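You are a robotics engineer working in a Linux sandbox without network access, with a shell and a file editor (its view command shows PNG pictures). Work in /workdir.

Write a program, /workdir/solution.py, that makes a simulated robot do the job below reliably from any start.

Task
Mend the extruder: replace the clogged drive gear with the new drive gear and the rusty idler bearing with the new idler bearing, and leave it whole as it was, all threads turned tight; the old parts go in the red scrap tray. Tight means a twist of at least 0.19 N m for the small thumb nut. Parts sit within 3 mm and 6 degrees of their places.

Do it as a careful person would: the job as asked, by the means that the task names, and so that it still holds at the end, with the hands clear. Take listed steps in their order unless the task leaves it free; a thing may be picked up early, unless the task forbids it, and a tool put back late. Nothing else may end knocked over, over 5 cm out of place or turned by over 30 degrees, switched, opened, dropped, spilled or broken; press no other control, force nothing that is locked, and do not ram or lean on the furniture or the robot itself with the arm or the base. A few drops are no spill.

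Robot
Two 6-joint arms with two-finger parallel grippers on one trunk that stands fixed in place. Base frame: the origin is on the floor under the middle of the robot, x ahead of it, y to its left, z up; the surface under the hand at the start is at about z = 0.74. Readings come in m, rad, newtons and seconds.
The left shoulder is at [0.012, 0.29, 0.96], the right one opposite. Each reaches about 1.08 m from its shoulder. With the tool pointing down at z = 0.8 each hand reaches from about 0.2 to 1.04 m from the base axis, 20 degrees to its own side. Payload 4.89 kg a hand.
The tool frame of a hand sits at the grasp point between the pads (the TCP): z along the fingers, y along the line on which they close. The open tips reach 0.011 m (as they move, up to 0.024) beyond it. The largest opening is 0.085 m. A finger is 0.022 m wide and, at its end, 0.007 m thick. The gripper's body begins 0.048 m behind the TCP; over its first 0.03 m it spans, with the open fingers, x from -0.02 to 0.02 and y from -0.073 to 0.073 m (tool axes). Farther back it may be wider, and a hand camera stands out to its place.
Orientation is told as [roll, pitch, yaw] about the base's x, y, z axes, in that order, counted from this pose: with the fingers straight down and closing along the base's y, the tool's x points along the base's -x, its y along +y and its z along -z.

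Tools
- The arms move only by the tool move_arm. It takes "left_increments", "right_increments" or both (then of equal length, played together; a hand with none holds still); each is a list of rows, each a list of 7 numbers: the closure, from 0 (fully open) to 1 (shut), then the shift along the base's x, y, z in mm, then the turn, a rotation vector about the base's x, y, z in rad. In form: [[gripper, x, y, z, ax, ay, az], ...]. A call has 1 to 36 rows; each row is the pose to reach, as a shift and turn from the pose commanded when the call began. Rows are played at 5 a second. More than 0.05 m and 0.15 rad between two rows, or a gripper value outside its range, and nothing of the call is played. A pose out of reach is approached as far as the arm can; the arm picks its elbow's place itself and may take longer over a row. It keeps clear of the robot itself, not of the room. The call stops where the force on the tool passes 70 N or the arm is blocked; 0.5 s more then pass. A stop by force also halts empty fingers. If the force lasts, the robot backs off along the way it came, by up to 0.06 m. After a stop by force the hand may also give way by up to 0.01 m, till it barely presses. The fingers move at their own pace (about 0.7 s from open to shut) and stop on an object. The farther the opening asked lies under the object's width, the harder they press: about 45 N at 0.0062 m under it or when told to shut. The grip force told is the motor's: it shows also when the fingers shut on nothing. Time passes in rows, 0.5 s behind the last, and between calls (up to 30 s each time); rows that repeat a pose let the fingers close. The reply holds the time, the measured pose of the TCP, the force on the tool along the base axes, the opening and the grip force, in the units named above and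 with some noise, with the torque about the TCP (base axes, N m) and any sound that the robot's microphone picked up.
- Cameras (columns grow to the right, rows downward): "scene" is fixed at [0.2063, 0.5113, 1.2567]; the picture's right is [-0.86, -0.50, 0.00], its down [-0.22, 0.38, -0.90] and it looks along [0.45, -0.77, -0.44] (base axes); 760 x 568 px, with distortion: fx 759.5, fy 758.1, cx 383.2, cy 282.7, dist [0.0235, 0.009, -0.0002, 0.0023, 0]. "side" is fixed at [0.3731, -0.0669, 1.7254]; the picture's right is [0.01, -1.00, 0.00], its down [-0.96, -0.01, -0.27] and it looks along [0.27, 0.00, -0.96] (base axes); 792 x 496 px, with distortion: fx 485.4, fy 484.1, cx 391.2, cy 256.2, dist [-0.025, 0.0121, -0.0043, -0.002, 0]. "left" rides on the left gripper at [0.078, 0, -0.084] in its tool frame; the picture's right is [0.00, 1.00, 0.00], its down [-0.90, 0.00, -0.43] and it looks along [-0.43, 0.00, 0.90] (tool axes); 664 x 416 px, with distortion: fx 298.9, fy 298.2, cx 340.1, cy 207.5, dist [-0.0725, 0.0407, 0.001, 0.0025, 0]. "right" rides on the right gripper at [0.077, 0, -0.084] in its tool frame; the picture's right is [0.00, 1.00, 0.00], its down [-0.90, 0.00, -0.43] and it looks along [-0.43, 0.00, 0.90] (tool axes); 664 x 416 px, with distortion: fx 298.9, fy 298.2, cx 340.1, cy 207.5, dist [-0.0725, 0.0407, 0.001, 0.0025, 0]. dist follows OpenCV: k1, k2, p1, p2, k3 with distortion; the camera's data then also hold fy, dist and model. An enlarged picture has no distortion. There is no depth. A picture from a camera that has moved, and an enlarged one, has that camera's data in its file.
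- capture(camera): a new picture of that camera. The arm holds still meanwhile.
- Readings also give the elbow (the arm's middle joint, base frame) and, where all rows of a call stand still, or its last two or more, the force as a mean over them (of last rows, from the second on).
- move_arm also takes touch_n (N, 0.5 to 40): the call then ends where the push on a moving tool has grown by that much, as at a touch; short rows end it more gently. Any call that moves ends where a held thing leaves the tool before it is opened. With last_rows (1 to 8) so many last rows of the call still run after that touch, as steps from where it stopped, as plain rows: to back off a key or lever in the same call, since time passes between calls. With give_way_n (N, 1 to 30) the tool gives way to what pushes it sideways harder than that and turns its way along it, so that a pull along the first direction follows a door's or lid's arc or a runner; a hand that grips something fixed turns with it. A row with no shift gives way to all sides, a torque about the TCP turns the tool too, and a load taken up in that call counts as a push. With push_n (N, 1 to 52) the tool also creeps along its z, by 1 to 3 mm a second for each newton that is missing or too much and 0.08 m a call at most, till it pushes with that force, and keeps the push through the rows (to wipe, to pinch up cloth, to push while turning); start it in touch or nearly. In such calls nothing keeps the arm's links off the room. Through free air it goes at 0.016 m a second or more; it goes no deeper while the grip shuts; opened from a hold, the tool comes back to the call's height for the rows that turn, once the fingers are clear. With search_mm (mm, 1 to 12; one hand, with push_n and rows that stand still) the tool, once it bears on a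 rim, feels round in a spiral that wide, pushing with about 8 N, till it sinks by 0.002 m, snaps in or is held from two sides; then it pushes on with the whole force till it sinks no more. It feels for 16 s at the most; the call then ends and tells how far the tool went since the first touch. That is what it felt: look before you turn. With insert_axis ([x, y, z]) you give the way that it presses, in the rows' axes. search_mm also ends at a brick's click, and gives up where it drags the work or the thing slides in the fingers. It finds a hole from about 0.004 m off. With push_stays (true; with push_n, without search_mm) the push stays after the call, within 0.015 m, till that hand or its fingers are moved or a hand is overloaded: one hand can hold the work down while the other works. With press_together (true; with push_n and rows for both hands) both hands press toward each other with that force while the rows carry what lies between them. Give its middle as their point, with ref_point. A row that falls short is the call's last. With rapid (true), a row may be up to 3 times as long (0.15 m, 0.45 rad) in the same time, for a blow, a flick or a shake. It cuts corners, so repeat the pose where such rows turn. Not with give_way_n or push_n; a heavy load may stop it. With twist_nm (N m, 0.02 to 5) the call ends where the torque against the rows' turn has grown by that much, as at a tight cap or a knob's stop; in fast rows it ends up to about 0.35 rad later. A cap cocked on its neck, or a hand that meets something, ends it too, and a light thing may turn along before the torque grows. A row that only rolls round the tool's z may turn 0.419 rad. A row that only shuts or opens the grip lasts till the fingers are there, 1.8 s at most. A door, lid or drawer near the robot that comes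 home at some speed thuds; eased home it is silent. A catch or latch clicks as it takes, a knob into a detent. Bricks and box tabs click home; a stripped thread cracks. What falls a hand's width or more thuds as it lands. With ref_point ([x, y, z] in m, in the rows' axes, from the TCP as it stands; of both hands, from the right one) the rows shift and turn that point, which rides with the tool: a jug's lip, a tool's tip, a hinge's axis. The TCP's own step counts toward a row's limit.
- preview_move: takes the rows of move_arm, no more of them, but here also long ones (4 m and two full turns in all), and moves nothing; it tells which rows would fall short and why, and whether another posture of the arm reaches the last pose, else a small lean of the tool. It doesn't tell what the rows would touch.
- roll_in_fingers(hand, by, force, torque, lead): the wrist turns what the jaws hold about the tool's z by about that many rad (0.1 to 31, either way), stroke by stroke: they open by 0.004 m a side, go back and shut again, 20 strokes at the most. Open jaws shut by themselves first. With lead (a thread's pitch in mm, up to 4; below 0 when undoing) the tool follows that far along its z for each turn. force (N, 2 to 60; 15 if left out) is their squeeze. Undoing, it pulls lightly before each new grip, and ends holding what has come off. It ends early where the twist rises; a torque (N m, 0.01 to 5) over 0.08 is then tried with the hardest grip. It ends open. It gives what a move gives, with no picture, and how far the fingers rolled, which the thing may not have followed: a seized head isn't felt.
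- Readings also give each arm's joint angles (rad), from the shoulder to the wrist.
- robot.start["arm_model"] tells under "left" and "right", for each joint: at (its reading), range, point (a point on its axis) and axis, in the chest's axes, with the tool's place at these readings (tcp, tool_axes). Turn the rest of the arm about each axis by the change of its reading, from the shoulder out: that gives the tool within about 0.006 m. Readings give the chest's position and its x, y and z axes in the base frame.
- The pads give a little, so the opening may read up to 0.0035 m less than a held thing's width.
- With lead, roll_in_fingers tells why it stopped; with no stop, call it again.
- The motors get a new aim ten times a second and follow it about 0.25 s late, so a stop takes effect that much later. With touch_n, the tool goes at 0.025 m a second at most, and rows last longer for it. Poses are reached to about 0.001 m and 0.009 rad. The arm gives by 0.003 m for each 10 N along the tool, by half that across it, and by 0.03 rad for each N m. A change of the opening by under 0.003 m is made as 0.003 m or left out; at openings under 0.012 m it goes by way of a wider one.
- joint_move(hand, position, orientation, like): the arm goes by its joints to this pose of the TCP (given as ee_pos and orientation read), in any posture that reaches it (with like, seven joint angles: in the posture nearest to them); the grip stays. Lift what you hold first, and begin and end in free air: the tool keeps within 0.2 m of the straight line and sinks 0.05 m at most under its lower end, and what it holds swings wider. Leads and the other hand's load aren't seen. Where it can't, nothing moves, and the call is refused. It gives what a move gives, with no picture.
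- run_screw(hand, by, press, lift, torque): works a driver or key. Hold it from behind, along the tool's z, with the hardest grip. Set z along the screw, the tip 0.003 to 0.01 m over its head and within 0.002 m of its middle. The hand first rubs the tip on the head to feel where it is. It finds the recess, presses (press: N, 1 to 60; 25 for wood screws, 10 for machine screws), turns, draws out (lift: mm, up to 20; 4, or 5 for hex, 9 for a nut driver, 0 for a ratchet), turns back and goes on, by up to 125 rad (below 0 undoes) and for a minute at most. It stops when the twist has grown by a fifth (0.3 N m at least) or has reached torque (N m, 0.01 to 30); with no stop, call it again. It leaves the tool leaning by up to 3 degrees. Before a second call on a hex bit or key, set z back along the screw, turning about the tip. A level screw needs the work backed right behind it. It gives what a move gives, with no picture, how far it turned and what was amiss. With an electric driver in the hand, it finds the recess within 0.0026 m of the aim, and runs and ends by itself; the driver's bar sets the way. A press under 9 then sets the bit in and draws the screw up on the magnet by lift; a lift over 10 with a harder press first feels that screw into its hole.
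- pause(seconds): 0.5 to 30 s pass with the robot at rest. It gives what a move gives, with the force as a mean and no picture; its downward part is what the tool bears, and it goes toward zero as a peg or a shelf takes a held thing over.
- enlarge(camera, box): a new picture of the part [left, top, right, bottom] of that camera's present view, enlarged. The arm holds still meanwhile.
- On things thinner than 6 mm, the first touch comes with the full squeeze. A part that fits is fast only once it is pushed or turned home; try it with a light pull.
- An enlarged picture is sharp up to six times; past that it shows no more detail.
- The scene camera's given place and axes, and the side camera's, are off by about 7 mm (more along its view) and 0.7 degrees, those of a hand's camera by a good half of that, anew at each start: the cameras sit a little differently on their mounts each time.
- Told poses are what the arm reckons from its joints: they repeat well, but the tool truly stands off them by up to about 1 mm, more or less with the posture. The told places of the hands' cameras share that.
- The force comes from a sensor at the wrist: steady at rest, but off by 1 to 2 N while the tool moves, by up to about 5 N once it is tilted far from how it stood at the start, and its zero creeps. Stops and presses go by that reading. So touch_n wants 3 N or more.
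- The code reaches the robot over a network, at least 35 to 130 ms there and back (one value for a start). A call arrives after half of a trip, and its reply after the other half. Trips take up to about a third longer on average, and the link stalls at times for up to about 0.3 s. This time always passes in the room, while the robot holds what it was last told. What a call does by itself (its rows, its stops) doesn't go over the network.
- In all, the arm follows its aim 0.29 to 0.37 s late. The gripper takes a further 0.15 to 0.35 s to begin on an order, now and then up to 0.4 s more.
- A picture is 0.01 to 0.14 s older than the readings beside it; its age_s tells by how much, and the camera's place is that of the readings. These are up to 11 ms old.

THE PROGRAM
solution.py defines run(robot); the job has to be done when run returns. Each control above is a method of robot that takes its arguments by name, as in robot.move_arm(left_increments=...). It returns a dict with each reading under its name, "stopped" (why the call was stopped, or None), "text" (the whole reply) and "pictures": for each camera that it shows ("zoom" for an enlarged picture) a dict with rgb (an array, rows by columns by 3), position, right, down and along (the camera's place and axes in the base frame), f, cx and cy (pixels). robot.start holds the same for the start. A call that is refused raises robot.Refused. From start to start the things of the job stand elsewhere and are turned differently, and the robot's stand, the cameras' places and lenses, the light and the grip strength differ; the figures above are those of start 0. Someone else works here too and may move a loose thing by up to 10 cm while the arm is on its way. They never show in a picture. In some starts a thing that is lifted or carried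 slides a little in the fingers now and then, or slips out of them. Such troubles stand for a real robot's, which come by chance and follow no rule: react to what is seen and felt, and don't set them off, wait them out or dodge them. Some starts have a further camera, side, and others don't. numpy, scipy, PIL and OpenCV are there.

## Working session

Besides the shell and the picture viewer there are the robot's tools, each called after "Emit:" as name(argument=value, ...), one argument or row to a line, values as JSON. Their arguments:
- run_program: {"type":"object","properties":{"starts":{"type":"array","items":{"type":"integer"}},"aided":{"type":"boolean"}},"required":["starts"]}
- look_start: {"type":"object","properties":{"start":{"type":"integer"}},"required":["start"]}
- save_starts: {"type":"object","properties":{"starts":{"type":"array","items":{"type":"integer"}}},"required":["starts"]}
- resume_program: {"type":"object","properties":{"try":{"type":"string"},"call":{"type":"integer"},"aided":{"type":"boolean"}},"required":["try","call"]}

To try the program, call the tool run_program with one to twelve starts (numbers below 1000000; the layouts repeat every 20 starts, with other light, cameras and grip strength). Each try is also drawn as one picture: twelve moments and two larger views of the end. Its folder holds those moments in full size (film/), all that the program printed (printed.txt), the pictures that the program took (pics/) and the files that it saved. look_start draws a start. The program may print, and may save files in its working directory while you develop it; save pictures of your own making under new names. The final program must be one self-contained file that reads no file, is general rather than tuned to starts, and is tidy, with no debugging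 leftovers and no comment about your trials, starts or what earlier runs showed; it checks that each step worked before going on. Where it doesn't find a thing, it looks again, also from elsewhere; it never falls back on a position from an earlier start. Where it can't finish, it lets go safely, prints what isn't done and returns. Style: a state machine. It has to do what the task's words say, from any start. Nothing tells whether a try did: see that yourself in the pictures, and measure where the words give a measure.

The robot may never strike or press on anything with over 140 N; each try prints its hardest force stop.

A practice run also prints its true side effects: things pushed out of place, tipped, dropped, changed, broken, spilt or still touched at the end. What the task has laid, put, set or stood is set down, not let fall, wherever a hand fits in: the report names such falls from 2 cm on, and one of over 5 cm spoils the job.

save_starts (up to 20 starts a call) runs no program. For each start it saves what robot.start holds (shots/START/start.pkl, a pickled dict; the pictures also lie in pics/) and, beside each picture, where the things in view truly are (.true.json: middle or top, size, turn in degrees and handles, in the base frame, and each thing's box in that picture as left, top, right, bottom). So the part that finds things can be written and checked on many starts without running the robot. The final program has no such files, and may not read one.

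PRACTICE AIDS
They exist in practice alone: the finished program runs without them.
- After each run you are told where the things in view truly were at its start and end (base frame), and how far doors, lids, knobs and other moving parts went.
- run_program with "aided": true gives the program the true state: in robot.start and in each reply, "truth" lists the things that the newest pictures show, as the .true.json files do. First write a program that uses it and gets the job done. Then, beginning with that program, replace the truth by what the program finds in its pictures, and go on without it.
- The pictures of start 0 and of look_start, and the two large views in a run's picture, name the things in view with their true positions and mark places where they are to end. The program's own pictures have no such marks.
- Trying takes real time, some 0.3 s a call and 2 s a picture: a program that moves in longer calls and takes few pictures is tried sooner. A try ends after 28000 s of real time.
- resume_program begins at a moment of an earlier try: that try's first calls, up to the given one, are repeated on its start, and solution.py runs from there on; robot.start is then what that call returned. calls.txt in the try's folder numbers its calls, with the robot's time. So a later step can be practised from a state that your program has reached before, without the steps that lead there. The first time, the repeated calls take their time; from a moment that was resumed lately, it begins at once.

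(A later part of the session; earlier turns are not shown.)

```bash
cd /workdir; cat src/p2_vision.py src/p3_arm.py
```

```text
# --------------------------------------------------------------------------
# Pictures, and fitting shapes to their edges
# --------------------------------------------------------------------------

Fit = namedtuple("Fit", "pose quality")
Match = namedtuple("Match", "view points numbers pixels normals strength scale")

# How a thing looks from afar: a patch of this size at this height, in one of
# these tints.  `light` weighs lightness; past `limit` a tint is just "another".
Look = namedtuple("Look", "half_x half_y height yaws tints light limit")
ROUND, ANY_YAW = np.zeros(1), np.radians(np.arange(0, 180, 5))
ORANGE, YELLOW, GREY = (0.55, 0.72, -0.3), (-0.05, 1.5, 0.2), (-0.17, -0.3, 0.1)
COVER_LOOK = Look(46 * MM, 16 * MM, 26 * MM, ANY_YAW, [ORANGE, YELLOW, (0.25, 1.0, 0.0)], 0.3, 0.8)
DECK_LOOK = Look(47 * MM, 24 * MM, DECK_TOP, ANY_YAW, [(-0.16, -0.32, -1.5)], 0.6, 0.7)
NUT_LOOK = Look(12 * MM, 12 * MM, 10 * MM, ROUND, [YELLOW, (-0.05, 0.9, 0.2)], 0.3, 0.8)
NEW_GEAR_LOOK = Look(9 * MM, 9 * MM, 10 * MM, ROUND, [(0.07, 0.55, -0.42), (0.0, 0.6, 0.2)], 0.5, 0.6)
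NEW_BEARING_LOOK = Look(10 * MM, 10 * MM, 10 * MM, ROUND, [(-0.38, -0.62, -0.4)], 0.5, 0.6)
OLD_GEAR_LOOK = Look(9 * MM, 9 * MM, 10 * MM, ROUND, [(-0.05, -0.05, -0.8)], 0.7, 0.6)
OLD_BEARING_LOOK = Look(11 * MM, 11 * MM, 10 * MM, ROUND, [(0.1, -0.2, -0.9), (0.5, 0.2, -0.9)], 0.7, 0.6)
SCRAP_LOOK = Look(70 * MM, 55 * MM, 14 * MM, ANY_YAW, [(1.2, -0.34, -1.1)], 0.1, 1.0)
SPARES_LOOK = Look(100 * MM, 80 * MM, 5 * MM, ANY_YAW, [GREY], 0.15, 0.3)
LEAFLET_LOOK = Look(15 * MM, 210 * MM, 0.0, np.radians(np.arange(-40, 41, 2)), [GREY], 0.15, 0.3)
SEARCH_AREA = ((0.2, 1.05), (-0.62, 0.62))


def camera_pose(picture):
    axes = np.array([picture["right"], picture["down"], picture["along"]], float).T
    return Pose(picture["position"], Rotation.from_matrix(axes).as_matrix())


class View:
    """A hand camera's picture.

    `told` is the camera's told pose and `mount` how it truly sits against that;
    `blinds` are sets of points whose hulls block the view (fingers, a held part).
    """

    def __init__(self, picture, told, mount, blinds=()):
        self.rgb = np.asarray(picture["rgb"], np.float32)
        self.smooth = cv2.GaussianBlur(self.rgb, (0, 0), 0.8)
        self.focal = np.array([picture["f"], picture.get("fy") or picture["f"]])
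        self.centre = np.array([picture["cx"], picture["cy"]])
        self.lens = picture.get("dist")
        self.told, self.mount = told, mount
        self.clear = np.zeros(self.rgb.shape[:2], np.float32)
        self.clear[4:-4, 4:-4] = 1
        self.clear = self.without(blinds).clear

    def without(self, blinds):
        """The same view with more of it blocked."""
        blocked = np.zeros(self.clear.shape, np.uint8)
        for points in blinds:
            cv2.fillConvexPoly(blocked, cv2.convexHull(self.project(points).astype(np.int32)), 1)
        view = copy(self)
        view.clear = self.clear * (1 - cv2.dilate(blocked, np.ones((5, 5), np.uint8)))
        return view

    @property
    def camera(self):
        return self.told * self.mount

    def project(self, points, camera=None):
        local = (camera or self.camera).inverse()(points)
        flat = np.clip(local[..., :2] / np.maximum(local[..., 2:], MM), -1.6, 1.6)
        if self.lens is not None:
            k1, k2, p1, p2, k3 = self.lens
            x, y = flat[..., 0], flat[..., 1]
            r2 = x * x + y * y
            gain = 1 + r2 * (k1 + r2 * (k2 + r2 * k3))
            flat = np.stack([x * gain + 2 * p1 * x * y + p2 * (r2 + 2 * x * x),
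                             y * gain + 2 * p2 * x * y + p1 * (r2 + 2 * y * y)], axis=-1)
        return flat * self.focal + self.centre

    def pixel_size(self, point):
        return self.camera.inverse()(point)[..., 2] / self.focal[0]

    def shows(self, points):
        """Which points lie in the picture and are not behind the gripper."""
        return sample(self.clear, self.project(points)) > 0.5

    def tints(self, points):
        """Redness, yellowness and lightness at these points, as logarithms."""
        red, green, blue = np.moveaxis(np.log(sample(self.smooth, self.project(points)) + 12), -1, 0)
        return np.stack([red - green, green - blue, green], axis=-1)

    def trace(self, shape, pose):
        """The shape's visible outline: its points, their numbers, pixels and picture normals."""
        points, tangents, numbers = shape.silhouette(pose.inverse()(self.camera.at))
        seen = self.shows(pose(points))
        points, tangents, numbers = points[seen], tangents[seen], numbers[seen]
        pixels = self.project(pose(points))
        along = self.project(pose(points + 0.1 * MM * tangents)) - pixels
        normals = along[:, ::-1] * [-1, 1] / np.maximum(norm(along), 1e-9)[:, None]
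        return points, numbers, pixels, normals

    def edge_field(self, blur):
        """Per pixel, the direction (as a double angle) of the edge there, fading out on weak ones."""
        image = cv2.GaussianBlur(self.rgb, (0, 0), blur)
        dx, dy = (cv2.Sobel(image, cv2.CV_32F, i, 1 - i, scale=blur / 8) for i in (1, 0))
        field = np.dstack([(dx * dx - dy * dy).sum(2), (2 * dx * dy).sum(2)])
        return field / ((dx * dx + dy * dy).sum(2, keepdims=True) + 5.0 ** 2)


def sample(image, pixels):
    """The image's values at these pixels, whatever the shape of their array."""
    flat = np.asarray(pixels, np.float32).reshape(-1, 2)
    if not len(flat):
        return np.zeros(pixels.shape[:-1] + image.shape[2:])
    grid = np.resize(flat, (-(-len(flat) // 1000), 1000, 2))
    values = cv2.remap(image, grid, None, cv2.INTER_LINEAR, borderMode=cv2.BORDER_REPLICATE)
    return values.reshape(grid.size // 2, -1)[:len(flat)].reshape(pixels.shape[:-1] + image.shape[2:])


def slide(view, shape, poses, reach, grain=0.6 * MM):
    """Of these poses, each slid up to `reach` on its level, the one that best lies on edges."""
    scale = view.pixel_size(poses[0].at + UP * shape.highs.mean())
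    blur = max(0.9, grain / scale)
    field = view.edge_field(blur)
    steps = np.arange(-reach, reach + 1e-9, blur * scale)
    shifts = np.array([(x, y, 0.0) for x, y in product(steps, steps) if np.hypot(x, y) <= reach])
    best = Fit(poses[0], -1.0)
    for pose in poses:
        points, _, pixels, normals = view.trace(shape, pose)
        if len(points) < 12:
            continue
        some = np.linspace(0, len(points) - 1, min(len(points), 160)).astype(int)
        rates = [(view.project(pose(points[some]) + MM * axis) - pixels[some]) / MM
                 for axis in np.eye(3)[:2]]
        moved = pixels[some] + shifts[:, :1, None] * rates[0] + shifts[:, 1:2, None] * rates[1]
        nx, ny = normals[some].T
        agreement = np.sum(sample(field, moved) * np.c_[nx * nx - ny * ny, 2 * nx * ny], axis=-1)
        scores = np.mean(np.maximum(agreement, 0) ** 2, axis=1)
        if scores.max() > best.quality:
            best = Fit(Pose(pose.at + shifts[scores.argmax()], pose.axes), scores.max())
    return best


def match(view, shape, pose, reach):
    """For each visible outline point, the likeliest edge across it within about `reach`."""
    points, numbers, pixels, normals = view.trace(shape, pose)
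    scale = view.pixel_size(pose.at + UP * shape.highs.mean())
    spread = max(reach / scale, 1.5)
    offsets = np.arange(-np.ceil(2 * spread) - 1, np.ceil(2 * spread) + 1.1, 0.5)
    across = pixels[:, None] + offsets[:, None] * normals[:, None]
    tangents = normals[:, None, ::-1] * [-1, 1]
    profile = sum(sample(view.smooth, across + side * tangents) for side in (-1.5, 0, 1.5)) / 3
    slope = norm(profile[:, 2:] - profile[:, :-2])
    before, middle, after = slope[:, :-2], slope[:, 1:-1], slope[:, 2:]
    merit = np.sqrt(middle) * np.exp(-0.5 * (offsets[2:-2] / spread) ** 2)
    merit *= (middle >= before) & (middle >= after)
    peak = (np.arange(len(points)), merit.argmax(axis=1))
    bend = np.minimum(before[peak] - 2 * middle[peak] + after[peak], -1e-6)
    found = offsets[2:-2][peak[1]] + np.clip(0.25 * (before[peak] - after[peak]) / bend, -0.5, 0.5)
    strength = np.clip((middle[peak] - 2.5) / 6, 0, 1) * (merit[peak] > 0)
    return Match(view, points, numbers, pixels + found[:, None] * normals, normals, strength, scale)


def misfit(found, pose, mount):
    """How far each outline point lies from its edge, in metres at the thing."""
    pixels = found.view.project(pose(found.points), found.view.told * mount)
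    return np.sum((pixels - found.pixels) * found.normals, axis=1) * found.scale


def adjust(matches, pose, mount, doubt, tolerance):
    """Robust least squares for the pose and the mount; `doubt` says how far each of their 12 numbers may stray."""
    free = np.flatnonzero(doubt)
    strength = np.concatenate([found.strength for found in matches])

    def misfits(step):
        return np.concatenate([misfit(found, pose.nudged(step[:6]), mount.nudged(step[6:]))
                               for found in matches])

    step = np.zeros(12)
    for _ in range(4):
        errors = misfits(step)
        rates = np.array([misfits(step + 1e-5 * np.eye(12)[i]) - errors for i in free]).T / 1e-5
        weights = strength / (1 + (errors / tolerance) ** 2) ** 2 / (0.5 * MM) ** 2
        prior = 1 / np.asarray(doubt)[free] ** 2
        step[free] -= np.linalg.solve(rates.T @ (weights[:, None] * rates) + np.diag(prior),
                                      rates.T @ (weights * errors) + prior * step[free])
    return pose.nudged(step[:6]), mount.nudged(step[6:])


def quality(view, shape, pose):
    """The share of the visible outline that lies on an edge."""
    found = match(view, shape, pose, 0.3 * MM)
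    if len(found.points) < max(12, 0.15 * len(shape.points)):
        return 0.0
    close = np.abs(misfit(found, pose, view.mount)) < max(0.25 * MM, 0.8 * found.scale)
    return float(np.mean(close * found.strength))


def refine(views, shape, pose, doubt, reach=1.2 * MM):
    """Settle the shape on the edges that are near it."""
    for share in (1.0, 0.6, 0.4, 0.25, 0.25):
        matches = [match(view, shape, pose, share * reach) for view in views]
        tolerance = max(share * reach, 0.7 * matches[0].scale)
        pose, _ = adjust(matches, pose, views[0].mount, np.r_[doubt, np.zeros(6)], tolerance)
    return Fit(pose, min(quality(view, shape, pose) for view in views))


def unlikeness(tints, look):
    """How far these tints (against the table's) are from the nearest of a thing's."""
    weights = np.array([1.0, 1.0, look.light])
    return np.min([norm((tints - tint) * weights) for tint in look.tints], axis=0)


def table_grid(cell, height):
    xs, ys = (np.arange(low, high, cell) for low, high in SEARCH_AREA)
    return np.stack(np.meshgrid(xs, ys, [height], indexing="ij"), axis=-1)[:, :, 0]


def patches(view, wood, look, table, count):
    """The places in the view where a patch of this look stands out most, best first."""
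    cell = np.clip(max(look.half_x, look.half_y) / 12, 2 * MM, 4 * MM)
    grid = table_grid(cell, table + look.height)
    seen = view.shows(grid).astype(np.float32)
    unlike = np.minimum(unlikeness(view.tints(grid) - wood, look), look.limit).astype(np.float32)
    border = np.clip(min(look.half_x, look.half_y), 8 * MM, 16 * MM)
    span = int((np.hypot(look.half_x, look.half_y) + 1.5 * border) / cell)
    around = np.stack(np.mgrid[-span:span + 1, -span:span + 1, 0:1], axis=-1)[:, :, 0] * cell
    outline = Prism(0, 0, look.half_x, look.half_y, min(look.half_x, look.half_y, 12 * MM), 0, 0)

    def mean(region):
        kernel = region.astype(np.float32) / region.sum()
        share, total = (cv2.filter2D(image, -1, kernel, borderType=cv2.BORDER_CONSTANT)
                        for image in (seen, unlike * seen))
        return total / np.maximum(share, 1e-3), share

    scores = []
    for yaw in look.yaws:
        distance = outline.side_distance(Pose.level([0, 0, 0], -yaw)(around))
        inside, inside_share = mean(distance <= 0)
        outside, outside_share = mean((distance > 0.2 * border) & (distance < 1.2 * border))
        scores.append((outside - inside) * np.clip(2.5 * np.minimum(inside_share, outside_share) - 1, 0, 1))
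    best, yaws = np.max(scores, axis=0), look.yaws[np.argmax(scores, axis=0)]
    found = []
    while len(found) < count and best.max() > 0.12 * look.limit:
        peak = np.unravel_index(best.argmax(), best.shape)
        found.append(Fit(Pose.level(grid[peak] - look.height * UP, yaws[peak]), best[peak] / look.limit))
        best[apart(grid, grid[peak]) < max(look.half_x, look.half_y) + border] = 0
    return found


# --------------------------------------------------------------------------
# An arm with its gripper and camera
# --------------------------------------------------------------------------

class Trouble(Exception):
    """A step did not go as planned."""


class Arm:
    """Poses are those of the hand frame: at the grasp point, z up the fingers, the camera toward -x."""

    WIDEST = 0.085
    REACH = (0.28, 0.88)
    WRIST_RANGE = 2.65
    WRIST_OFFSET = 0.133
    GIVE = 0.33 * MM
    ROW_SHIFT, ROW_TURN, ROW_ROLL, ROWS = 0.045, 0.14, 0.41, 36

    def __init__(self, robot, readings, side):
        self.robot, self.readings, self.side = robot, readings, side
        self.sign = 1 if side == "left" else -1
        self.base = np.add(readings["chest position"], readings["arm_model"][side]["point"][0])
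        self.aim = self.pose
        self.width = min(self.opening, self.WIDEST)
        self.picture = readings["pictures"].get(side) or robot.capture(camera=side)["pictures"][side]
        self.camera = self.pose.inverse() * camera_pose(self.picture)
        self.mount = Pose([0, 0, 0])
        self.table = TABLE
        self.wood = None
        self.held = self.grip = None

    def reading(self, name):
        return np.array(self.readings[f"{self.side}_{name}"], float)

    @property
    def pose(self):
        axes = Rotation.from_euler("xyz", self.reading("orientation")).as_matrix()
        return Pose(self.reading("ee_pos"), axes)

    @property
    def opening(self):
        return float(self.reading("opening"))

    @property
    def force(self):
        """The force on the tool: the mean over the last still rows, where there is one."""
        steady = f"{self.side}_mean force" in self.readings
        return self.reading("mean force" if steady else "wrist_force")

    def reaches(self, point):
        return self.REACH[0] < apart(point, self.base) < self.REACH[1]

    def middle_yaw(self, point):
        """The yaw at which the wrist is in the middle of its range, over this point."""
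        dx, dy = point[:2] - self.base[:2]
        return np.arctan2(dy, dx) + self.sign * np.arcsin(self.WRIST_OFFSET / np.hypot(dx, dy))

    def can_turn_to(self, yaw, point):
        return abs(wrap(yaw - self.middle_yaw(point))) <= self.WRIST_RANGE

    def line(self, start, end, step=ROW_SHIFT):
        """Poses from start to end, turning the way round that the wrist allows."""
        yaws = [self.middle_yaw(pose.at) + wrap(pose.yaw - self.middle_yaw(pose.at)) for pose in (start, end)]
        leans = [turn_vector(turn(-pose.yaw * UP) @ pose.axes) for pose in (start, end)]
        angle = np.hypot(yaws[1] - yaws[0], norm(leans[1] - leans[0]))
        count = int(np.ceil(max(norm(end.at - start.at) / step, angle / self.ROW_TURN, 1e-6)))
        return [Pose(start.at + share * (end.at - start.at),
                     turn((yaws[0] + share * (yaws[1] - yaws[0])) * UP)
                     @ turn(leans[0] + share * (leans[1] - leans[0])))
                for share in np.arange(1, count + 1) / count]

    def roll(self, start, angle, rise=0.0):
        """Poses that turn the hand about its fingers and raise it as they go."""
        count = max(1, int(np.ceil(abs(angle) / self.ROW_ROLL)))
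        return [start.nudged(share * np.r_[rise * UP, angle * UP]) for share in np.arange(1, count + 1) / count]

    def increments(self, poses, widths):
        rows, before = [], np.zeros(3)
        for pose, width in zip(poses, widths):
            vector = turn_vector(pose.axes @ self.aim.axes.T)
            if norm(vector - before) > np.pi:
                vector *= 1 - 2 * np.pi / norm(vector)
            rows.append([float(x) for x in (1 - width / self.WIDEST, *(pose.at - self.aim.at) / MM, *vector)])
            before = vector
        return rows

    def play(self, poses, widths=None, **options):
        """Go through these poses.  Tells whether a touch, a twist or a push ended it early."""
        widths = np.broadcast_to(self.width if widths is None else widths, len(poses))
        for first in range(0, len(poses), self.ROWS):
            rows = slice(first, first + self.ROWS)
            reply = self.robot.move_arm(**{f"{self.side}_increments": self.increments(poses[rows], widths[rows])},
                                        **options)
            self.readings.pop(f"{self.side}_mean force", None)
            self.readings.update(reply)
            self.width = float(widths[rows][-1])
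            self.aim = self.pose if reply["stopped"] else poses[rows][-1]
            if self.held and self.opening < self.held.width - 4 * MM:
                raise Trouble(f"the {self.held.name} slipped out of the {self.side} hand")
            if reply["stopped"]:
                if not options:
                    raise Trouble(f"the {self.side} arm was stopped: {reply['stopped']}")
                return True
        return False

    def move(self, *poses, width=None, settle=True):
        """Go through free air by way of these poses."""
        rows = []
        for pose in poses:
            rows += self.line(rows[-1] if rows else self.aim, pose) + [pose]
        self.play(rows + [rows[-1]] if settle else rows[:-1], width)
        if settle:
            error = self.pose.at - self.aim.at
            if norm(error) > 8 * MM:
                self.aim = self.pose
                raise Trouble(f"the {self.side} arm fell short of its aim")
            share = 0.4 if norm(error) < 1.5 * MM else 1.0
            self.aim = self.aim.nudged(share * np.r_[error, turn_vector(self.pose.axes @ self.aim.axes.T)])

    def feel(self, pose, step=1.5 * MM, force=4.0):
        """Go slowly toward the pose; tells whether something was touched on the way."""
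        return self.play(self.line(self.aim, pose, step), touch_n=force)

    def push(self, force, rows, **options):
        """Press straight down with this force, ease off again, and tell the pose that was reached."""
        self.play([self.aim] * rows, push_n=force, insert_axis=[0, 0, -1], **options)
        level, reached = self.aim, self.pose
        self.aim = Pose(np.r_[level.at[:2], reached.at[2]], level.axes)
        for _ in range(6):
            if self.force[2] < 3:
                break
            eased = Pose(self.aim.at + self.force[2] * self.GIVE * UP, level.axes)
            self.play(self.line(self.aim, eased, 3 * MM) + [eased] * 2, touch_n=40)
            self.aim = Pose(np.r_[level.at[:2], self.pose.at[2]], level.axes)
        return reached

    def set_fingers(self, width):
        self.play([self.aim], width)

    def look(self, points=None, in_hand=False):
        """A picture, enlarged round these points if any; with `in_hand`, all in the hand frame."""
        if points is None:
            picture = self.robot.capture(camera=self.side)["pictures"][self.side]
        else:
            picture = self.robot.enlarge(camera=self.side, box=self.box(points, in_hand))["pictures"]["zoom"]
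        blinds = [prism.shell(8 * MM) for prism in finger_solids(self.opening)]
        if in_hand:
            return View(picture, self.camera, self.mount, blinds)
        if self.held:
            blinds += [self.grip(prism.shell(8 * MM)) for prism in self.held.shape.solids]
        told = camera_pose(picture)
        return View(picture, told, self.mount, [(told * self.camera.inverse())(points) for points in blinds])

    def box(self, points, in_hand):
        """The part of the camera's picture that shows these points."""
        view = View(self.picture, self.camera if in_hand else self.pose * self.camera, self.mount)
        size = np.array(view.rgb.shape[1::-1])
        pixels = np.clip(view.project(points), 0, size)
        low, high = pixels.min(axis=0), pixels.max(axis=0)
        span = size * np.clip(np.max((high - low + 6) / size), 1 / 6, 1)
        corner = np.clip((low + high - span) / 2, 0, size - span)
        return [int(x) for x in (*corner, *(corner + span))]
```

```bash
cd /workdir; sed -n 1,420p src/p4_job.py
```

```text
# --------------------------------------------------------------------------
# The things on the table
# --------------------------------------------------------------------------

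class Thing:
    def __init__(self, name, shape, look):
        self.name, self.shape, self.look = name, shape, look
        self.pose = None
        self.hull = np.vstack([prism.shell(8 * MM) for prism in shape.solids])


class Part(Thing):
    """A thing that has a seat on the extruder: on a peg whose top is at the height `entry`."""

    def __init__(self, name, shape, look, seat, entry, mounted):
        super().__init__(name, shape, look)
        self.seat = Pose(seat)
        self.entry, self.mounted = entry, mounted
        self.width = 2 * shape.solids[0].half_y
        self.height = shape.solids[0].high


def raised(pose, rise):
    return Pose(pose.at + rise * UP, pose.axes)


def at_height(point, z):
    return np.r_[point[:2], z]


def best(fits):
    return max(fits, key=lambda fit: fit.quality)


def padded(points, margin):
    return np.vstack([points + margin * heading(angle) for angle in np.arange(4) * np.pi / 2])


# --------------------------------------------------------------------------
# The job
# --------------------------------------------------------------------------

class Job:
    TRAVEL, OVER_LEAFLET, SURVEY = 0.155, 0.33, 0.42
    GOOD_FIT = 0.55
    PITCH = 1 * MM
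    PULL = 5.5
    TIGHT, TIGHT_ENOUGH = 0.30, 0.225
    ATTEMPTS = 6

    def __init__(self, robot):
        self.robot = robot
        readings = dict(robot.start)
        self.left, self.right = (Arm(robot, readings, side) for side in ("left", "right"))
        self.leaflet = Thing("leaflet", LEAFLET, LEAFLET_LOOK)
        self.body = Thing("extruder", Shape(BODY_EDGES, BODY_SOLIDS), DECK_LOOK)
        self.scrap = Thing("scrap tray", SCRAP_TRAY, SCRAP_LOOK)
        self.spares = Thing("spares tray", SPARES_TRAY, SPARES_LOOK)
        self.nuts = [Part(f"{which} thumb nut", NUT, NUT_LOOK, [end * STUD_X * MM, 0, COVER_TOP], STUD_TOP, True)
                     for which, end in (("first", -1), ("second", 1))]
        self.cover = Part("cover", COVER, COVER_LOOK, [0, 0, DECK_TOP], STUD_TOP, True)
        gear_seat, bearing_seat = [-PEG_X * MM, 0, DECK_TOP], [PEG_X * MM, 0, DECK_TOP + 2 * MM]
        self.old_gear = Part("clogged gear", GEAR, OLD_GEAR_LOOK, gear_seat, PEG_TOP, True)
        self.old_bearing = Part("rusty bearing", BEARING, OLD_BEARING_LOOK, bearing_seat, PEG_TOP, True)
        self.new_gear = Part("new gear", GEAR, NEW_GEAR_LOOK, gear_seat, PEG_TOP, False)
        self.new_bearing = Part("new bearing", BEARING, NEW_BEARING_LOOK, bearing_seat, PEG_TOP, False)
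        self.parts = [self.cover, *self.nuts, self.old_gear, self.old_bearing, self.new_gear, self.new_bearing]
        self.things = [self.leaflet, self.body, self.scrap, self.spares, *self.parts]
        self.ends_known = False

    # ---- the state machine -----------------------------------------------

    def run(self):
        """Each state leads to the next; trouble leads through recovery back to the same state."""
        first, second = self.nuts
        states = [
            ("find everything", self.survey),
            ("calibrate the left camera", lambda: self.calibrate(self.left)),
            ("calibrate the right camera", lambda: self.calibrate(self.right)),
            ("take the first thumb nut off", lambda: self.take_nut_off(first)),
            ("take the second thumb nut off", lambda: self.take_nut_off(second)),
            ("take the cover off", self.take_cover_off),
            ("tell the gear's end from the bearing's", self.tell_ends),
            ("scrap the clogged gear", lambda: self.scrap_part(self.old_gear)),
            ("scrap the rusty bearing", lambda: self.scrap_part(self.old_bearing)),
            ("fit the new gear", lambda: self.fit_part(self.new_gear)),
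            ("fit the new bearing", lambda: self.fit_part(self.new_bearing)),
            ("put the cover on", self.put_cover_on),
            ("tighten the first thumb nut", lambda: self.put_nut_on(first)),
            ("tighten the second thumb nut", lambda: self.put_nut_on(second)),
            ("inspect the work", self.inspect),
        ]
        state, attempts, troubled = 0, 0, False
        while state < len(states) and attempts < self.ATTEMPTS:
            name, action = states[state]
            try:
                if troubled:
                    self.recover()
                action()
                print(f"done: {name}")
                state, attempts, troubled = state + 1, 0, False
            except (Trouble, self.robot.Refused) as trouble:
                print(f"trouble at '{name}': {trouble}")
                attempts, troubled = attempts + 1, True
        self.leave()
        for name, _ in states[state:]:
            print(f"NOT DONE: {name}")

    def recover(self):
        for arm in (self.right, self.left):
            arm.aim = arm.pose
            if arm.held and (arm.held.mounted or arm.opening < arm.held.width - 4 * MM):
                arm.held.pose, arm.held = None, None
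            if arm.pose.at[2] < arm.table + self.TRAVEL - 5 * MM:
                if not arm.held:
                    arm.set_fingers(min(arm.opening + 8 * MM, arm.WIDEST))
                arm.move(Pose(at_height(arm.aim.at, arm.table + self.TRAVEL), arm.aim.axes))

    def leave(self):
        for arm in (self.right, self.left):
            try:
                if arm.held:
                    self.park_part(arm)
                self.rest(arm)
            except (Trouble, self.robot.Refused) as trouble:
                print(f"could not clear the {arm.side} hand: {trouble}")

    # ---- getting about -----------------------------------------------------

    def other(self, arm):
        return self.left if arm is self.right else self.right

    def placed(self, thing):
        """Where a thing is, as far as known."""
        if thing in self.parts and thing.mounted:
            return self.body.pose and self.body.pose * thing.seat
        return thing.pose

    def room(self, points, things):
        """The least distance from these points to any of the things."""
        return min([1.0] + [thing.shape.distance(self.placed(thing).inverse()(points)).min()
                            for thing in things if self.placed(thing)])

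    def travel(self, arm, pose, width=None, settle=True):
        """Up, across and down to a pose in free air, over the leaflet if it is in the way."""
        points = hand_points(arm.WIDEST)[::3]
        for height in (self.TRAVEL, self.OVER_LEAFLET):
            ends = [raised(end, max(0.0, arm.table + height - end.at[2])) for end in (arm.aim, pose)]
            if all(self.room(step(points), [self.leaflet]) > 10 * MM for step in arm.line(*ends)):
                break
        way = [end for end, low in zip(ends, (arm.aim, pose)) if end.at[2] > low.at[2] + 3 * MM]
        arm.move(*way, pose, width=width, settle=settle)

    def rest(self, arm):
        pose = Pose.level([0.48, 0.46 * arm.sign, TABLE + self.OVER_LEAFLET], 0.0)
        if norm(arm.aim.at - pose.at) > 0.02:
            self.travel(arm, pose, settle=False)

    def hover(self, arm, point, yaw, width=None):
        self.rest(self.other(arm))
        self.travel(arm, Pose.level(at_height(point, arm.table + self.TRAVEL), yaw), width)

    def arm_for(self, *points):
        """The arm that reaches all these points, the one nearer to the first if both do."""
        arms = [arm for arm in (self.right, self.left) if all(arm.reaches(point) for point in points)]
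        return min(arms, key=lambda arm: apart(arm.base, points[0]), default=None)

    def axis_yaw(self, arm):
        """A yaw with the fingers closing across the extruder, the camera on the robot's side if it can be."""
        yaws = [wrap(self.body.pose.yaw), wrap(self.body.pose.yaw + np.pi)]
        return min(yaws, key=lambda yaw: abs(yaw) + 9 * (not arm.can_turn_to(yaw, self.body.pose.at)))

    # ---- finding and measuring ---------------------------------------------

    def ground(self, arm, point):
        """The height of what lies under a point: the table, or a tray's floor."""
        for thing in (self.scrap, self.spares):
            if thing.pose and thing.shape.edges[0].side_distance(thing.pose.inverse()(point)) < 0:
                return arm.table + TRAY_FLOOR
        return arm.table

    def body_shape(self, with_parts=False):
        """The extruder as it now is; the parts on it hide some of it, and may lend their edges."""
        edges = BODY_EDGES + (PEG_EDGES if self.ends_known and not self.cover.mounted else [])
        solids = list(BODY_SOLIDS)
        for part in self.parts:
            if part.mounted:
                solids += [prism.moved(part.seat.at) for prism in part.shape.solids]
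                if with_parts and part is self.cover:
                    edges += [prism.moved(part.seat.at) for prism in part.shape.edges[:3]]
                if with_parts and part in self.nuts:
                    edges.append(part.shape.edges[1].moved(part.seat.at))
        return Shape(edges, solids)

    def locate(self, arm, thing, guess, reach, swing=0.0, view=None, shape=None, rise=2 * MM):
        """Fit a thing that stands within `reach` and `swing` of the guess."""
        shape = shape or thing.shape
        view = view or arm.look(guess(padded(thing.hull, reach)))
        if shape is NUT:
            yaws = np.arange(6) * LOBE / 6
        else:
            steps = int(np.ceil(swing * shape.edges[0].half_y / (1.5 * MM)))
            yaws = np.linspace(-swing, swing, 2 * steps + 1)
        size = min(shape.edges[0].half_y, 0.04)
        rough = slide(view, shape, [guess.nudged(np.r_[0, 0, 0, yaw * UP]) for yaw in yaws], reach,
                      grain=0.3 * MM + 0.02 * size)
        doubt = [0.01, 0.01, rise, 0, 0, 0 if shape in (GEAR, BEARING) else 0.1]
        fit = best(refine([view], shape, rough.pose, doubt, 0.6 * MM + share * size) for share in (0.035, 0.01))
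        if thing in (self.leaflet, self.scrap, self.spares):
            ray = fit.pose.at - view.camera.at
            fit.pose.at += ray * (guess.at[2] - fit.pose.at[2]) / ray[2]
        return fit

    def survey_poses(self):
        for arm, x, y, pitch in [(self.right, 0.57, -0.04, -0.05), (self.right, 0.60, -0.04, 0.3),
                                 (self.left, 0.58, 0.26, 0.05), (self.right, 0.58, -0.3, 0.05),
                                 (self.left, 0.70, 0.12, 0.2), (self.right, 0.70, -0.15, 0.2),
                                 (self.left, 0.45, 0.25, 0.3), (self.right, 0.45, -0.25, 0.3)]:
            yield arm, Pose.level([x, y, TABLE + self.SURVEY], 0.0, pitch)

    def find(self, *things):
        """Look over the table from one place after another till these things are found."""
        for thing in things:
            thing.pose = None
        for arm, pose in self.survey_poses():
            self.rest(self.other(arm))
            self.travel(arm, pose, width=None if arm.held else arm.WIDEST)
            view = arm.look()
            if arm.wood is None:
                arm.wood = self.wood_tint(view)
            for thing in things:
                thing.pose = thing.pose or self.spot(arm, view, thing)
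            if all(thing.pose for thing in things):
                return
        raise Trouble("cannot find the " + ", the ".join(thing.name for thing in things if not thing.pose))

    @staticmethod
    def wood_tint(view):
        grid = table_grid(0.01, TABLE)
        return np.median(view.tints(grid[view.shows(grid) & (apart(grid, [0.5, 0.0]) < 0.4)]), axis=0)

    def spot(self, arm, view, thing):
        """The thing's pose if this view shows it."""
        look, shape = thing.look, thing.shape
        if thing is self.body:
            shape = self.body_shape(with_parts=all(nut.mounted for nut in self.nuts))
            look = COVER_LOOK._replace(height=COVER_TOP) if self.cover.mounted else look
        known = [other for other in [self.leaflet, self.body, *self.parts] if other is not thing]
        if thing is self.body:
            known = [other for other in known if other is self.leaflet or not other.mounted]
        others = view.without([self.placed(other)(other.hull) for other in known if self.placed(other)])
        for guess, _ in patches(others, arm.wood, look, arm.table, 3):
            if thing is self.leaflet:
                guess = Pose.level(guess([-look.half_x, 0, 0]), guess.yaw, -LEAFLET_SLOPE)
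                fit = self.locate(arm, thing, guess, 0.04, 0.03, view)
            elif thing in (self.scrap, self.spares):
                fit = self.locate(arm, thing, guess, 0.012, 0.06, view)
            else:
                guess = Pose(at_height(guess.at, self.ground(arm, guess.at)), guess.axes)
                fit = self.locate(arm, thing, guess, 0.012, 0.12 * (len(look.yaws) > 1), shape=shape, rise=8 * MM)
            if fit.quality > self.GOOD_FIT:
                return fit.pose
        return None

    def measure_body(self, arm):
        """Bring the extruder's pose up to date from where the hand is."""
        guess = Pose.level(at_height(self.body.pose.at, arm.table), self.body.pose.yaw)
        fit = self.locate(arm, self.body, guess, 6 * MM, 0.05, shape=self.body_shape(), rise=0.0)
        if fit.quality < self.GOOD_FIT:
            yaw = self.body.pose.yaw
            self.find(self.body)
            self.body.pose = Pose.level(self.body.pose.at, yaw + wrap(self.body.pose.yaw - yaw, np.pi))
            raise Trouble("the extruder was not where it had been")
        self.body.pose = fit.pose

    def measure_grip(self, arm):
        """Bring up to date how the held part sits in the fingers."""
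        part = arm.held
        view = arm.look(arm.grip(padded(part.hull, 4 * MM)), in_hand=True)
        doubt = [0.01, 0.01, 0.01, 0.01, 0.2, 0 if part.shape in (GEAR, BEARING) else 0.1]
        fit = refine([view], part.shape, slide(view, part.shape, [arm.grip], 2 * MM, 0.4 * MM).pose, doubt, 0.8 * MM)
        if fit.quality < 0.7:
            middle = arm.grip * Pose(part.height / 2 * UP)
            guesses = [middle.nudged(np.array([0, 0, rise, 0, pitch, 0])) * Pose(-part.height / 2 * UP)
                       for rise in np.arange(-9, 7, 3) * MM for pitch in np.arange(-4, 5) * 0.13]
            fit = best([fit, refine([view], part.shape, slide(view, part.shape, guesses, 10 * MM).pose, doubt)])
        if fit.quality < 0.45:
            raise Trouble(f"cannot make out the {part.name} in the fingers")
        arm.grip = fit.pose

    # ---- handling parts ----------------------------------------------------

    @staticmethod
    def gripping(part, foot, yaw, lift=2.5 * MM, offset=0.0):
        """The hand's pose for a grip with the tips `lift` above the part's foot."""
        return Pose.level(foot + offset * heading(yaw) + (lift + finger_length(part.width)) * UP, yaw)

    @staticmethod
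    def grip_lift(part):
        return {COVER: 16.5 * MM, GEAR: 5.5 * MM}.get(part.shape, 2 * MM)

    def close_on(self, arm, part, pose):
        """Come down round the part and grip it."""
        if arm.feel(pose, step=3 * MM):
            raise Trouble(f"the fingers met something on their way down to the {part.name}")
        arm.set_fingers(0.0)
        if abs(arm.opening - part.width) > 2.5 * MM:
            raise Trouble(f"the fingers did not close on the {part.name}")

    def take(self, arm, part):
        """From now on the gripped part goes with the hand."""
        arm.grip = arm.pose.inverse() * self.placed(part)
        arm.grip.at[1] = 0.0
        arm.held, part.mounted, part.pose = part, False, None

    def let_go(self, arm, spare=8 * MM):
        part, arm.held = arm.held, None
        standing = arm.pose * arm.grip
        part.pose = Pose.level(standing.at, standing.yaw)
        arm.set_fingers(part.width + spare)

    def best_yaw(self, arm, part, pose):
        """The yaw at which the hand has most room round a part that stands so."""
        if part is self.cover:
            yaws = [wrap(pose.yaw), wrap(pose.yaw + np.pi)]
        else:
            yaws = np.radians(np.arange(-150, 151, 15))
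        points = hand_points(part.width + 12 * MM)
        others = [thing for thing in self.things if thing is not part]

        def merit(yaw):
            hand = self.gripping(part, pose.at, yaw, self.grip_lift(part))
            return min(self.room(hand(points), others), 14 * MM) - 1.5 * MM * abs(yaw)

        return max((yaw for yaw in yaws if arm.can_turn_to(yaw, pose.at)), key=merit)

    def pick(self, arm, part):
        """Pick up a loose part, looking from above and again from close by."""
        yaw = self.best_yaw(arm, part, part.pose)
        self.hover(arm, part.pose.at, yaw, part.width + 20 * MM)
        for reach, clearance in ((14 * MM, 15 * MM), (4 * MM, None)):
            guess = Pose(at_height(part.pose.at, self.ground(arm, part.pose.at)), part.pose.axes)
            fit = self.locate(arm, part, guess, reach, 0.15 * (part is self.cover))
            if fit.quality < self.GOOD_FIT:
                part.pose = None
                raise Trouble(f"the {part.name} was not where it had been")
            part.pose = fit.pose
            if part is self.cover:
                yaw += wrap(part.pose.yaw - yaw, np.pi)
            if clearance:
                arm.move(self.gripping(part, part.pose.at, yaw, part.height + clearance), width=part.width + 12 * MM)
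        self.close_on(arm, part, self.gripping(part, part.pose.at, yaw, self.grip_lift(part)))
        self.take(arm, part)

    def fetch(self, part, goal):
        """Get the part into a hand that reaches the goal, and tell which."""
        for arm in (self.right, self.left):
            if arm.held is part:
                if arm.reaches(goal):
                    return arm
                self.park_part(arm)
        if not part.pose:
            self.find(part)
        arm = self.arm_for(part.pose.at, goal) or self.arm_for(part.pose.at)
        if not arm:
            raise Trouble(f"the {part.name} is out of reach")
        self.pick(arm, part)
        return self.fetch(part, goal)

    def holding(self, arm, foot, yaw):
        """The hand's pose, at about this yaw, that holds its part upright with the foot there."""
        return Pose.level(foot, yaw + arm.grip.yaw) * arm.grip.inverse()

    def set_down(self, arm, point, yaw):
        part = arm.held
        foot = at_height(point, self.ground(arm, point))
        self.hover(arm, point, yaw)
        self.measure_grip(arm)
        arm.move(self.holding(arm, foot + 16 * MM * UP, yaw), settle=False)
        touched = arm.feel(self.holding(arm, foot - 5 * MM * UP, yaw), step=2 * MM)
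        if not touched or abs(arm.pose(arm.grip.at)[2] - foot[2]) > 5 * MM:
            raise Trouble(f"the {part.name} did not come to rest where it should")
        self.let_go(arm)
        arm.move(raised(arm.aim, 30 * MM), settle=False)

    def park_part(self, arm):
        """Set the held part down on a free piece of table that both hands reach."""
        part = arm.held
        spots = table_grid(0.015, arm.table + 6 * MM).reshape(-1, 3)
        spots = spots[[point[0] > 0.33 and self.left.reaches(point) and self.right.reaches(point) for point in spots]]
        room = np.min([thing.shape.distance(self.placed(thing).inverse()(spots))
                       for thing in self.things if self.placed(thing)], axis=0) - part.shape.solids[0].half_x
        liked = self.body.pose.at + [-0.15, -0.08, 0]
        spot = spots[np.argmax(10 * np.minimum(room, 0.065) - apart(spots, liked))]
        yaw = arm.aim.yaw if part is self.cover else self.best_yaw(arm, part, Pose(at_height(spot, arm.table)))
        self.set_down(arm, spot, yaw)

    def draw_off(self, arm, part, rise=0.0, wiggles=0):
        """Draw the gripped part up off its peg, with too light a pull to lift the extruder.

        Where it sits tight it is turned to and fro, so many times at most.  False if it holds out.
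        """
        arm.play([arm.aim] * 3)
        start, unloaded = arm.aim, arm.force[2]
        standing = raised(self.placed(part), rise)
        arm.held, arm.grip = part, arm.pose.inverse() * standing
        arm.grip.at[1] = 0.0
        step, easy = 1.2 * MM, 0
        while easy < 3:
            arm.play([raised(arm.aim, step)] * 3)
            step, easy = 2 * MM, easy + 1
            if unloaded - arm.force[2] > 2.5:
                if not wiggles:
                    arm.held = None
                    arm.move(Pose(at_height(start.at, arm.pose.at[2]), start.axes), settle=False)
                    return False
                axis = Pose(standing.at)
                sides = [axis.nudged(np.r_[0, 0, 0, side * 0.11 * UP]) * axis.inverse() * arm.aim for side in (1, -1)]
                arm.play(([sides[0]] * 2 + [sides[1]] * 2) * 3 + [arm.aim] * 3)
                step, easy, wiggles = (self.PULL - unloaded + arm.force[2]) * arm.GIVE, 0, wiggles - 1
```

```bash
cd /workdir; sed -n 420,900p src/p4_job.py
```

```text
                step, easy, wiggles = (self.PULL - unloaded + arm.force[2]) * arm.GIVE, 0, wiggles - 1
        clear = raised(start, arm.table + part.entry + 5 * MM - standing.at[2])
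        if clear.at[2] > arm.aim.at[2] and arm.feel(clear, step=2.5 * MM):
            raise Trouble(f"the {part.name} jams on its peg")
        part.mounted, part.pose = False, None
        return True

    def put_on(self, arm, part, yaw, depth):
        """Lead the held part onto its peg till its foot is at the height `depth`, or it bears."""
        self.measure_grip(arm)
        self.measure_body(arm)
        if part is self.cover:
            yaw = (self.body.pose * part.seat).yaw - arm.grip.yaw

        def over(height):
            return self.holding(arm, self.body.pose(at_height(part.seat.at, height)), yaw)

        def foot():
            return self.body.pose.inverse()(arm.pose(arm.grip.at))[2]

        arm.move(over(part.entry + 4 * MM))
        if arm.feel(over(depth)) and foot() > part.entry - 2.2 * MM:
            arm.push(9, 3, search_mm=2.5)
            if foot() > part.entry - 2.2 * MM:
                raise Trouble(f"the {part.name} did not go onto its peg")
            if foot() > depth + 2 * MM:
                arm.feel(over(depth))
        return foot()

    # ---- the states ----------------------------------------------------------

    def survey(self):
        for arm in (self.left, self.right):
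            arm.move(Pose(at_height(arm.aim.at, max(arm.aim.at[2], TABLE + self.OVER_LEAFLET)), arm.aim.axes),
                     settle=False)
        self.find(self.leaflet, self.body, self.scrap, self.spares, self.new_gear, self.new_bearing)

    def calibrate(self, arm):
        """Learn how the camera sits from views round the extruder, and the table's height from a touch."""
        self.rest(self.other(arm))
        shape, matches, views = self.body_shape(with_parts=True), [], []
        for yaw, offset in ((0.0, [0.0, -0.03, 0.26]), (-1.6, [0.02, 0.0, 0.16]),
                            (0.0, [0.02, 0.04, 0.16]), (1.6, [0.02, 0.0, 0.16])):
            yaw *= -arm.sign
            centre = Pose.level(at_height(self.body.pose.at, arm.table), yaw)
            self.travel(arm, centre * Pose(offset), width=arm.WIDEST)
            guess = Pose.level(centre.at, self.body.pose.yaw)
            view = arm.look(guess(padded(self.body.hull, 10 * MM)))
            rough = self.locate(arm, self.body, guess, 0.025, 0.04, view, shape, rise=0.02)
            fit = refine([view], shape, rough.pose, [0.01, 0.01, 0.01, 0.02, 0.02, 0.05])
            if fit.quality < self.GOOD_FIT:
                self.find(self.body)
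                raise Trouble("the extruder was not where it had been")
            matches.append(match(view, shape, fit.pose, 0.4 * MM))
            views.append(view)

        def solve(pose, rise):
            mount = arm.mount
            for tolerance in (20 * MM, 3 * MM, 0.5 * MM, 0.3 * MM):
                pose, mount = adjust(matches, pose, mount, [0.1, 0.1, rise, 0, 0, 0.1] + [0.008] * 3 + [0.015] * 3,
                                     tolerance)
            if max(np.median(np.abs(misfit(found, pose, mount))) for found in matches) > 0.45 * MM:
                raise Trouble("the views of the extruder do not agree")
            return pose, mount

        pose, _ = solve(guess, 1 * MM)
        top = Pose.level(pose([0, 0, COVER_TOP + finger_length(0)]), arm.aim.yaw)
        arm.move(raised(top, 0.04), width=0.0, settle=False)
        arm.move(raised(top, 12 * MM), settle=False)
        if not arm.feel(raised(top, -12 * MM)):
            raise Trouble("the fingers did not find the cover")
        table = arm.pose.at[2] - finger_length(0) - COVER_TOP
        arm.move(raised(arm.aim, 0.05), settle=False)
        self.body.pose, arm.mount = solve(Pose(at_height(pose.at, table), pose.axes), 0)
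        arm.table = table
        if arm.wood is None:
            arm.wood = self.wood_tint(arm.look())

    def wrist_end(self, arm, nut, rise, end):
        """The hand's pose on a nut that stands `rise` above its seat, with the wrist at one end of its range."""
        foot = self.placed(nut).at + rise * UP
        return self.gripping(nut, foot, arm.middle_yaw(foot) + end * arm.WRIST_RANGE)

    def wind_to(self, arm, pose):
        """With the fingers open, roll the wrist round to this pose."""
        middle = arm.middle_yaw(pose.at)
        angle = wrap(pose.yaw - middle) - wrap(arm.aim.yaw - middle)
        rows = arm.roll(arm.aim, angle)
        arm.play(rows + arm.line(rows[-1], pose))

    def take_nut_off(self, nut):
        arm = self.right
        if nut.mounted:
            self.hover(arm, self.placed(nut).at, 0.0, nut.width + 10 * MM)
            self.measure_body(arm)
            self.wind_to(arm, raised(self.wrist_end(arm, nut, 0.0, -1), 0.025))
            self.close_on(arm, nut, self.wrist_end(arm, nut, 0.0, -1))
            sweep = 2 * arm.WRIST_RANGE
            lead = self.PITCH * sweep / (2 * np.pi)
            for stroke in range(1, 14):
                arm.play(arm.roll(arm.aim, sweep, lead))
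                if stroke >= 8 and self.draw_off(arm, nut, 6 * MM):
                    break
                back = [arm.aim] + arm.roll(arm.aim, -sweep)
                arm.play(back + back[-1:], [nut.width + 8 * MM] * len(back) + [0.0])
            else:
                raise Trouble(f"the {nut.name} does not come off")
        if arm.held is nut:
            self.park_part(arm)

    def take_cover_off(self):
        arm, cover = self.right, self.cover
        if cover.mounted:
            self.hover(arm, self.body.pose.at, self.axis_yaw(arm), cover.width + 12 * MM)
            self.measure_body(arm)
            grip = self.gripping(cover, self.placed(cover).at, self.axis_yaw(arm), self.grip_lift(cover))
            arm.move(raised(grip, 0.02), settle=False)
            self.close_on(arm, cover, grip)
            if not self.draw_off(arm, cover):
                raise Trouble("the cover does not come off")
        if arm.held is cover:
            self.park_part(arm)

    def tell_ends(self):
        """The extruder looks alike from both ends while it is closed; now the old parts tell them apart."""
        arm = self.right
        self.hover(arm, self.body.pose.at, self.axis_yaw(arm), 0.04)
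        self.measure_body(arm)
        view = arm.look(self.body.pose(self.cover.seat(self.cover.hull)))
        half_turn = Pose.level([0, 0, 0], np.pi)
        merits = [sum(refine([view], part.shape, pose * part.seat, [MM, MM, 0, 0, 0, 0], 0.5 * MM).quality
                      for part in (self.old_gear, self.old_bearing))
                  for pose in (self.body.pose, self.body.pose * half_turn)]
        if abs(merits[0] - merits[1]) < 0.2:
            raise Trouble("cannot tell the old gear from the old bearing")
        if merits[1] > merits[0]:
            self.body.pose = self.body.pose * half_turn
            for part in (self.cover, *self.nuts):
                part.seat = half_turn * part.seat
        self.ends_known = True

    def scrap_part(self, part):
        arm = self.right
        if part.mounted:
            self.hover(arm, self.placed(part).at, self.axis_yaw(arm), part.width + 8 * MM)
            self.measure_body(arm)
            yaw = self.axis_yaw(arm)
            outward = 7 * MM * np.sign(part.seat.at[0]) * np.cos(yaw - self.body.pose.yaw)
            grip = self.gripping(part, self.placed(part).at, yaw, 57 * MM - part.seat.at[2], outward)
            arm.move(raised(grip, 0.022))
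            self.close_on(arm, part, grip)
            if not self.draw_off(arm, part, wiggles=30):
                raise Trouble(f"the {part.name} does not come off")
        arm = self.fetch(part, self.scrap.pose.at)
        self.hover(arm, self.scrap.pose.at + [0.02, 0, 0], 0.0)
        fit = self.locate(arm, self.scrap, Pose(at_height(self.scrap.pose.at, arm.table), self.scrap.pose.axes),
                          0.015, 0.06)
        if fit.quality < self.GOOD_FIT:
            self.find(self.scrap)
            raise Trouble("the scrap tray was not where it had been")
        self.scrap.pose = fit.pose
        self.set_down(arm, self.scrap.pose([(22 if part is self.old_gear else -22) * MM, 0, 0]), 0.0)

    def fit_part(self, part):
        if not part.mounted:
            arm = self.fetch(part, self.body.pose.at)
            yaw = self.axis_yaw(arm)
            self.hover(arm, self.body.pose(part.seat.at), yaw)
            self.put_on(arm, part, yaw, max(part.seat.at[2], 66 * MM - self.grip_lift(part)))
            self.let_go(arm, 6 * MM)
            part.mounted = True
        else:
            arm = self.right
            self.hover(arm, self.placed(part).at, self.axis_yaw(arm), part.width + 8 * MM)
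            self.measure_body(arm)
        self.press_home(arm, part)

    def press_home(self, arm, part):
        """Press on the part's top with the finger tips, one each side of the peg."""
        outward = np.sign(part.seat.at[0]) * 3 * MM
        top = Pose.level(self.body.pose(part.seat([outward, 0, part.height + finger_length(0)])), self.axis_yaw(arm))
        start = Pose(at_height(top.at, arm.table + PEG_TOP + part.height + finger_length(0) + 3 * MM), top.axes)
        arm.move(Pose(at_height(arm.aim.at, start.at[2]), arm.aim.axes), settle=False)
        arm.move(start, width=12.5 * MM)
        arm.feel(raised(top, -4 * MM), step=2 * MM)
        proud = arm.pose.at[2] - top.at[2]
        for force in (12 if proud < 1 * MM else 36, 50):
            proud = arm.push(force, 14).at[2] - top.at[2]
            if proud < 1 * MM:
                break
        self.hover(arm, top.at, top.yaw, 0.04)
        if abs(proud) > 1.5 * MM:
            raise Trouble(f"the {part.name} is not in its seat")

    def put_cover_on(self):
        cover = self.cover
        arm = self.fetch(cover, self.body.pose.at)
        yaw = (self.body.pose * cover.seat).yaw - arm.grip.yaw
        self.hover(arm, self.body.pose.at, yaw)
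        foot = self.put_on(arm, cover, yaw, DECK_TOP - 4 * MM)
        if foot > DECK_TOP + 1.5 * MM:
            foot = self.body.pose.inverse()(arm.push(12, 6)(arm.grip.at))[2]
        if foot > DECK_TOP + 1.5 * MM:
            raise Trouble("the cover does not go down onto the deck")
        self.let_go(arm)
        cover.mounted = True

    def put_nut_on(self, nut):
        if not nut.mounted:
            arm = self.fetch(nut, self.body.pose.at)
            self.hover(arm, self.body.pose(nut.seat.at), 0.0)
            self.put_on(arm, nut, 0.0, COVER_TOP + 6.5 * MM)
            self.let_go(arm)
            nut.mounted = True
        else:
            arm = self.right
        self.hover(arm, self.placed(nut).at, 0.0, nut.width + 10 * MM)
        self.measure_body(arm)
        rise = self.nut_rise(arm, nut)
        self.wind_to(arm, raised(self.wrist_end(arm, nut, rise, 1), 0.025))
        self.close_on(arm, nut, self.wrist_end(arm, nut, rise, 1))
        sweep = 2 * arm.WRIST_RANGE
        lead = self.PITCH * sweep / (2 * np.pi)
        light, wide = nut.width - 3 * MM, nut.width + 8 * MM
        for _ in range(12):
            drop = min(lead, rise)
            rise -= drop
            met = arm.play([arm.aim] + arm.roll(arm.aim, -sweep, -drop), light, twist_nm=0.1)
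            arm.set_fingers(wide)
            self.wind_to(arm, self.wrist_end(arm, nut, rise, 1))
            if met and self.tighten(arm, nut):
                break
        else:
            raise Trouble(f"the {nut.name} does not come tight")
        self.hover(arm, self.placed(nut).at, 0.0)
        self.measure_body(arm)
        if self.nut_rise(arm, nut) > 1.2 * MM:
            raise Trouble(f"the {nut.name} is tight but not down on the cover")

    def nut_rise(self, arm, nut):
        """How far the nut stands above its seat on the stud."""
        seat = self.placed(nut)
        view = arm.look(seat(padded(np.vstack([nut.hull, nut.hull + 12 * MM * UP]), 3 * MM)))
        guesses = [seat.nudged(np.r_[rise * UP, yaw * UP])
                   for rise in np.arange(0, 16) * MM for yaw in np.arange(6) * LOBE / 6]
        fit = refine([view], NUT, slide(view, NUT, guesses, 0.0).pose, [0.1 * MM, 0.1 * MM, 0.01, 0, 0, 0.1], 0.8 * MM)
        if fit.quality < 0.45:
            nut.mounted, nut.pose = False, None
            raise Trouble(f"the {nut.name} is not on its stud")
        return max(0.0, fit.pose.at[2] - seat.at[2])

    def tighten(self, arm, nut):
        """Turn in small steps till the twist is enough; False if the nut still runs freely."""
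        arm.play([arm.aim] * 2)
        zero = arm.reading("torque")[2]
        arm.set_fingers(0.0)
        twists = []
        for _ in range(16):
            arm.play([arm.aim.nudged(np.r_[0, 0, 0, -0.05 * UP])] * 2)
            twists.append(arm.reading("torque")[2] - zero)
            if min(twists[-2:]) > self.TIGHT - 0.04 and twists[-1] > self.TIGHT:
                break
        arm.set_fingers(nut.width + 8 * MM)
        tight = np.mean(twists[-2:]) > self.TIGHT_ENOUGH
        if not tight:
            self.wind_to(arm, Pose(arm.aim.at, self.wrist_end(arm, nut, 0.0, 1).axes))
        return tight

    def inspect(self):
        arm = self.right
        self.hover(arm, self.scrap.pose.at + [0.02, 0, 0], 0.0, arm.WIDEST)
        for part in (self.old_gear, self.old_bearing):
            if self.locate(arm, part, part.pose, 8 * MM).quality < 0.45:
                raise Trouble(f"the {part.name} is not where it was put")


def run(robot):
    Job(robot).run()
```

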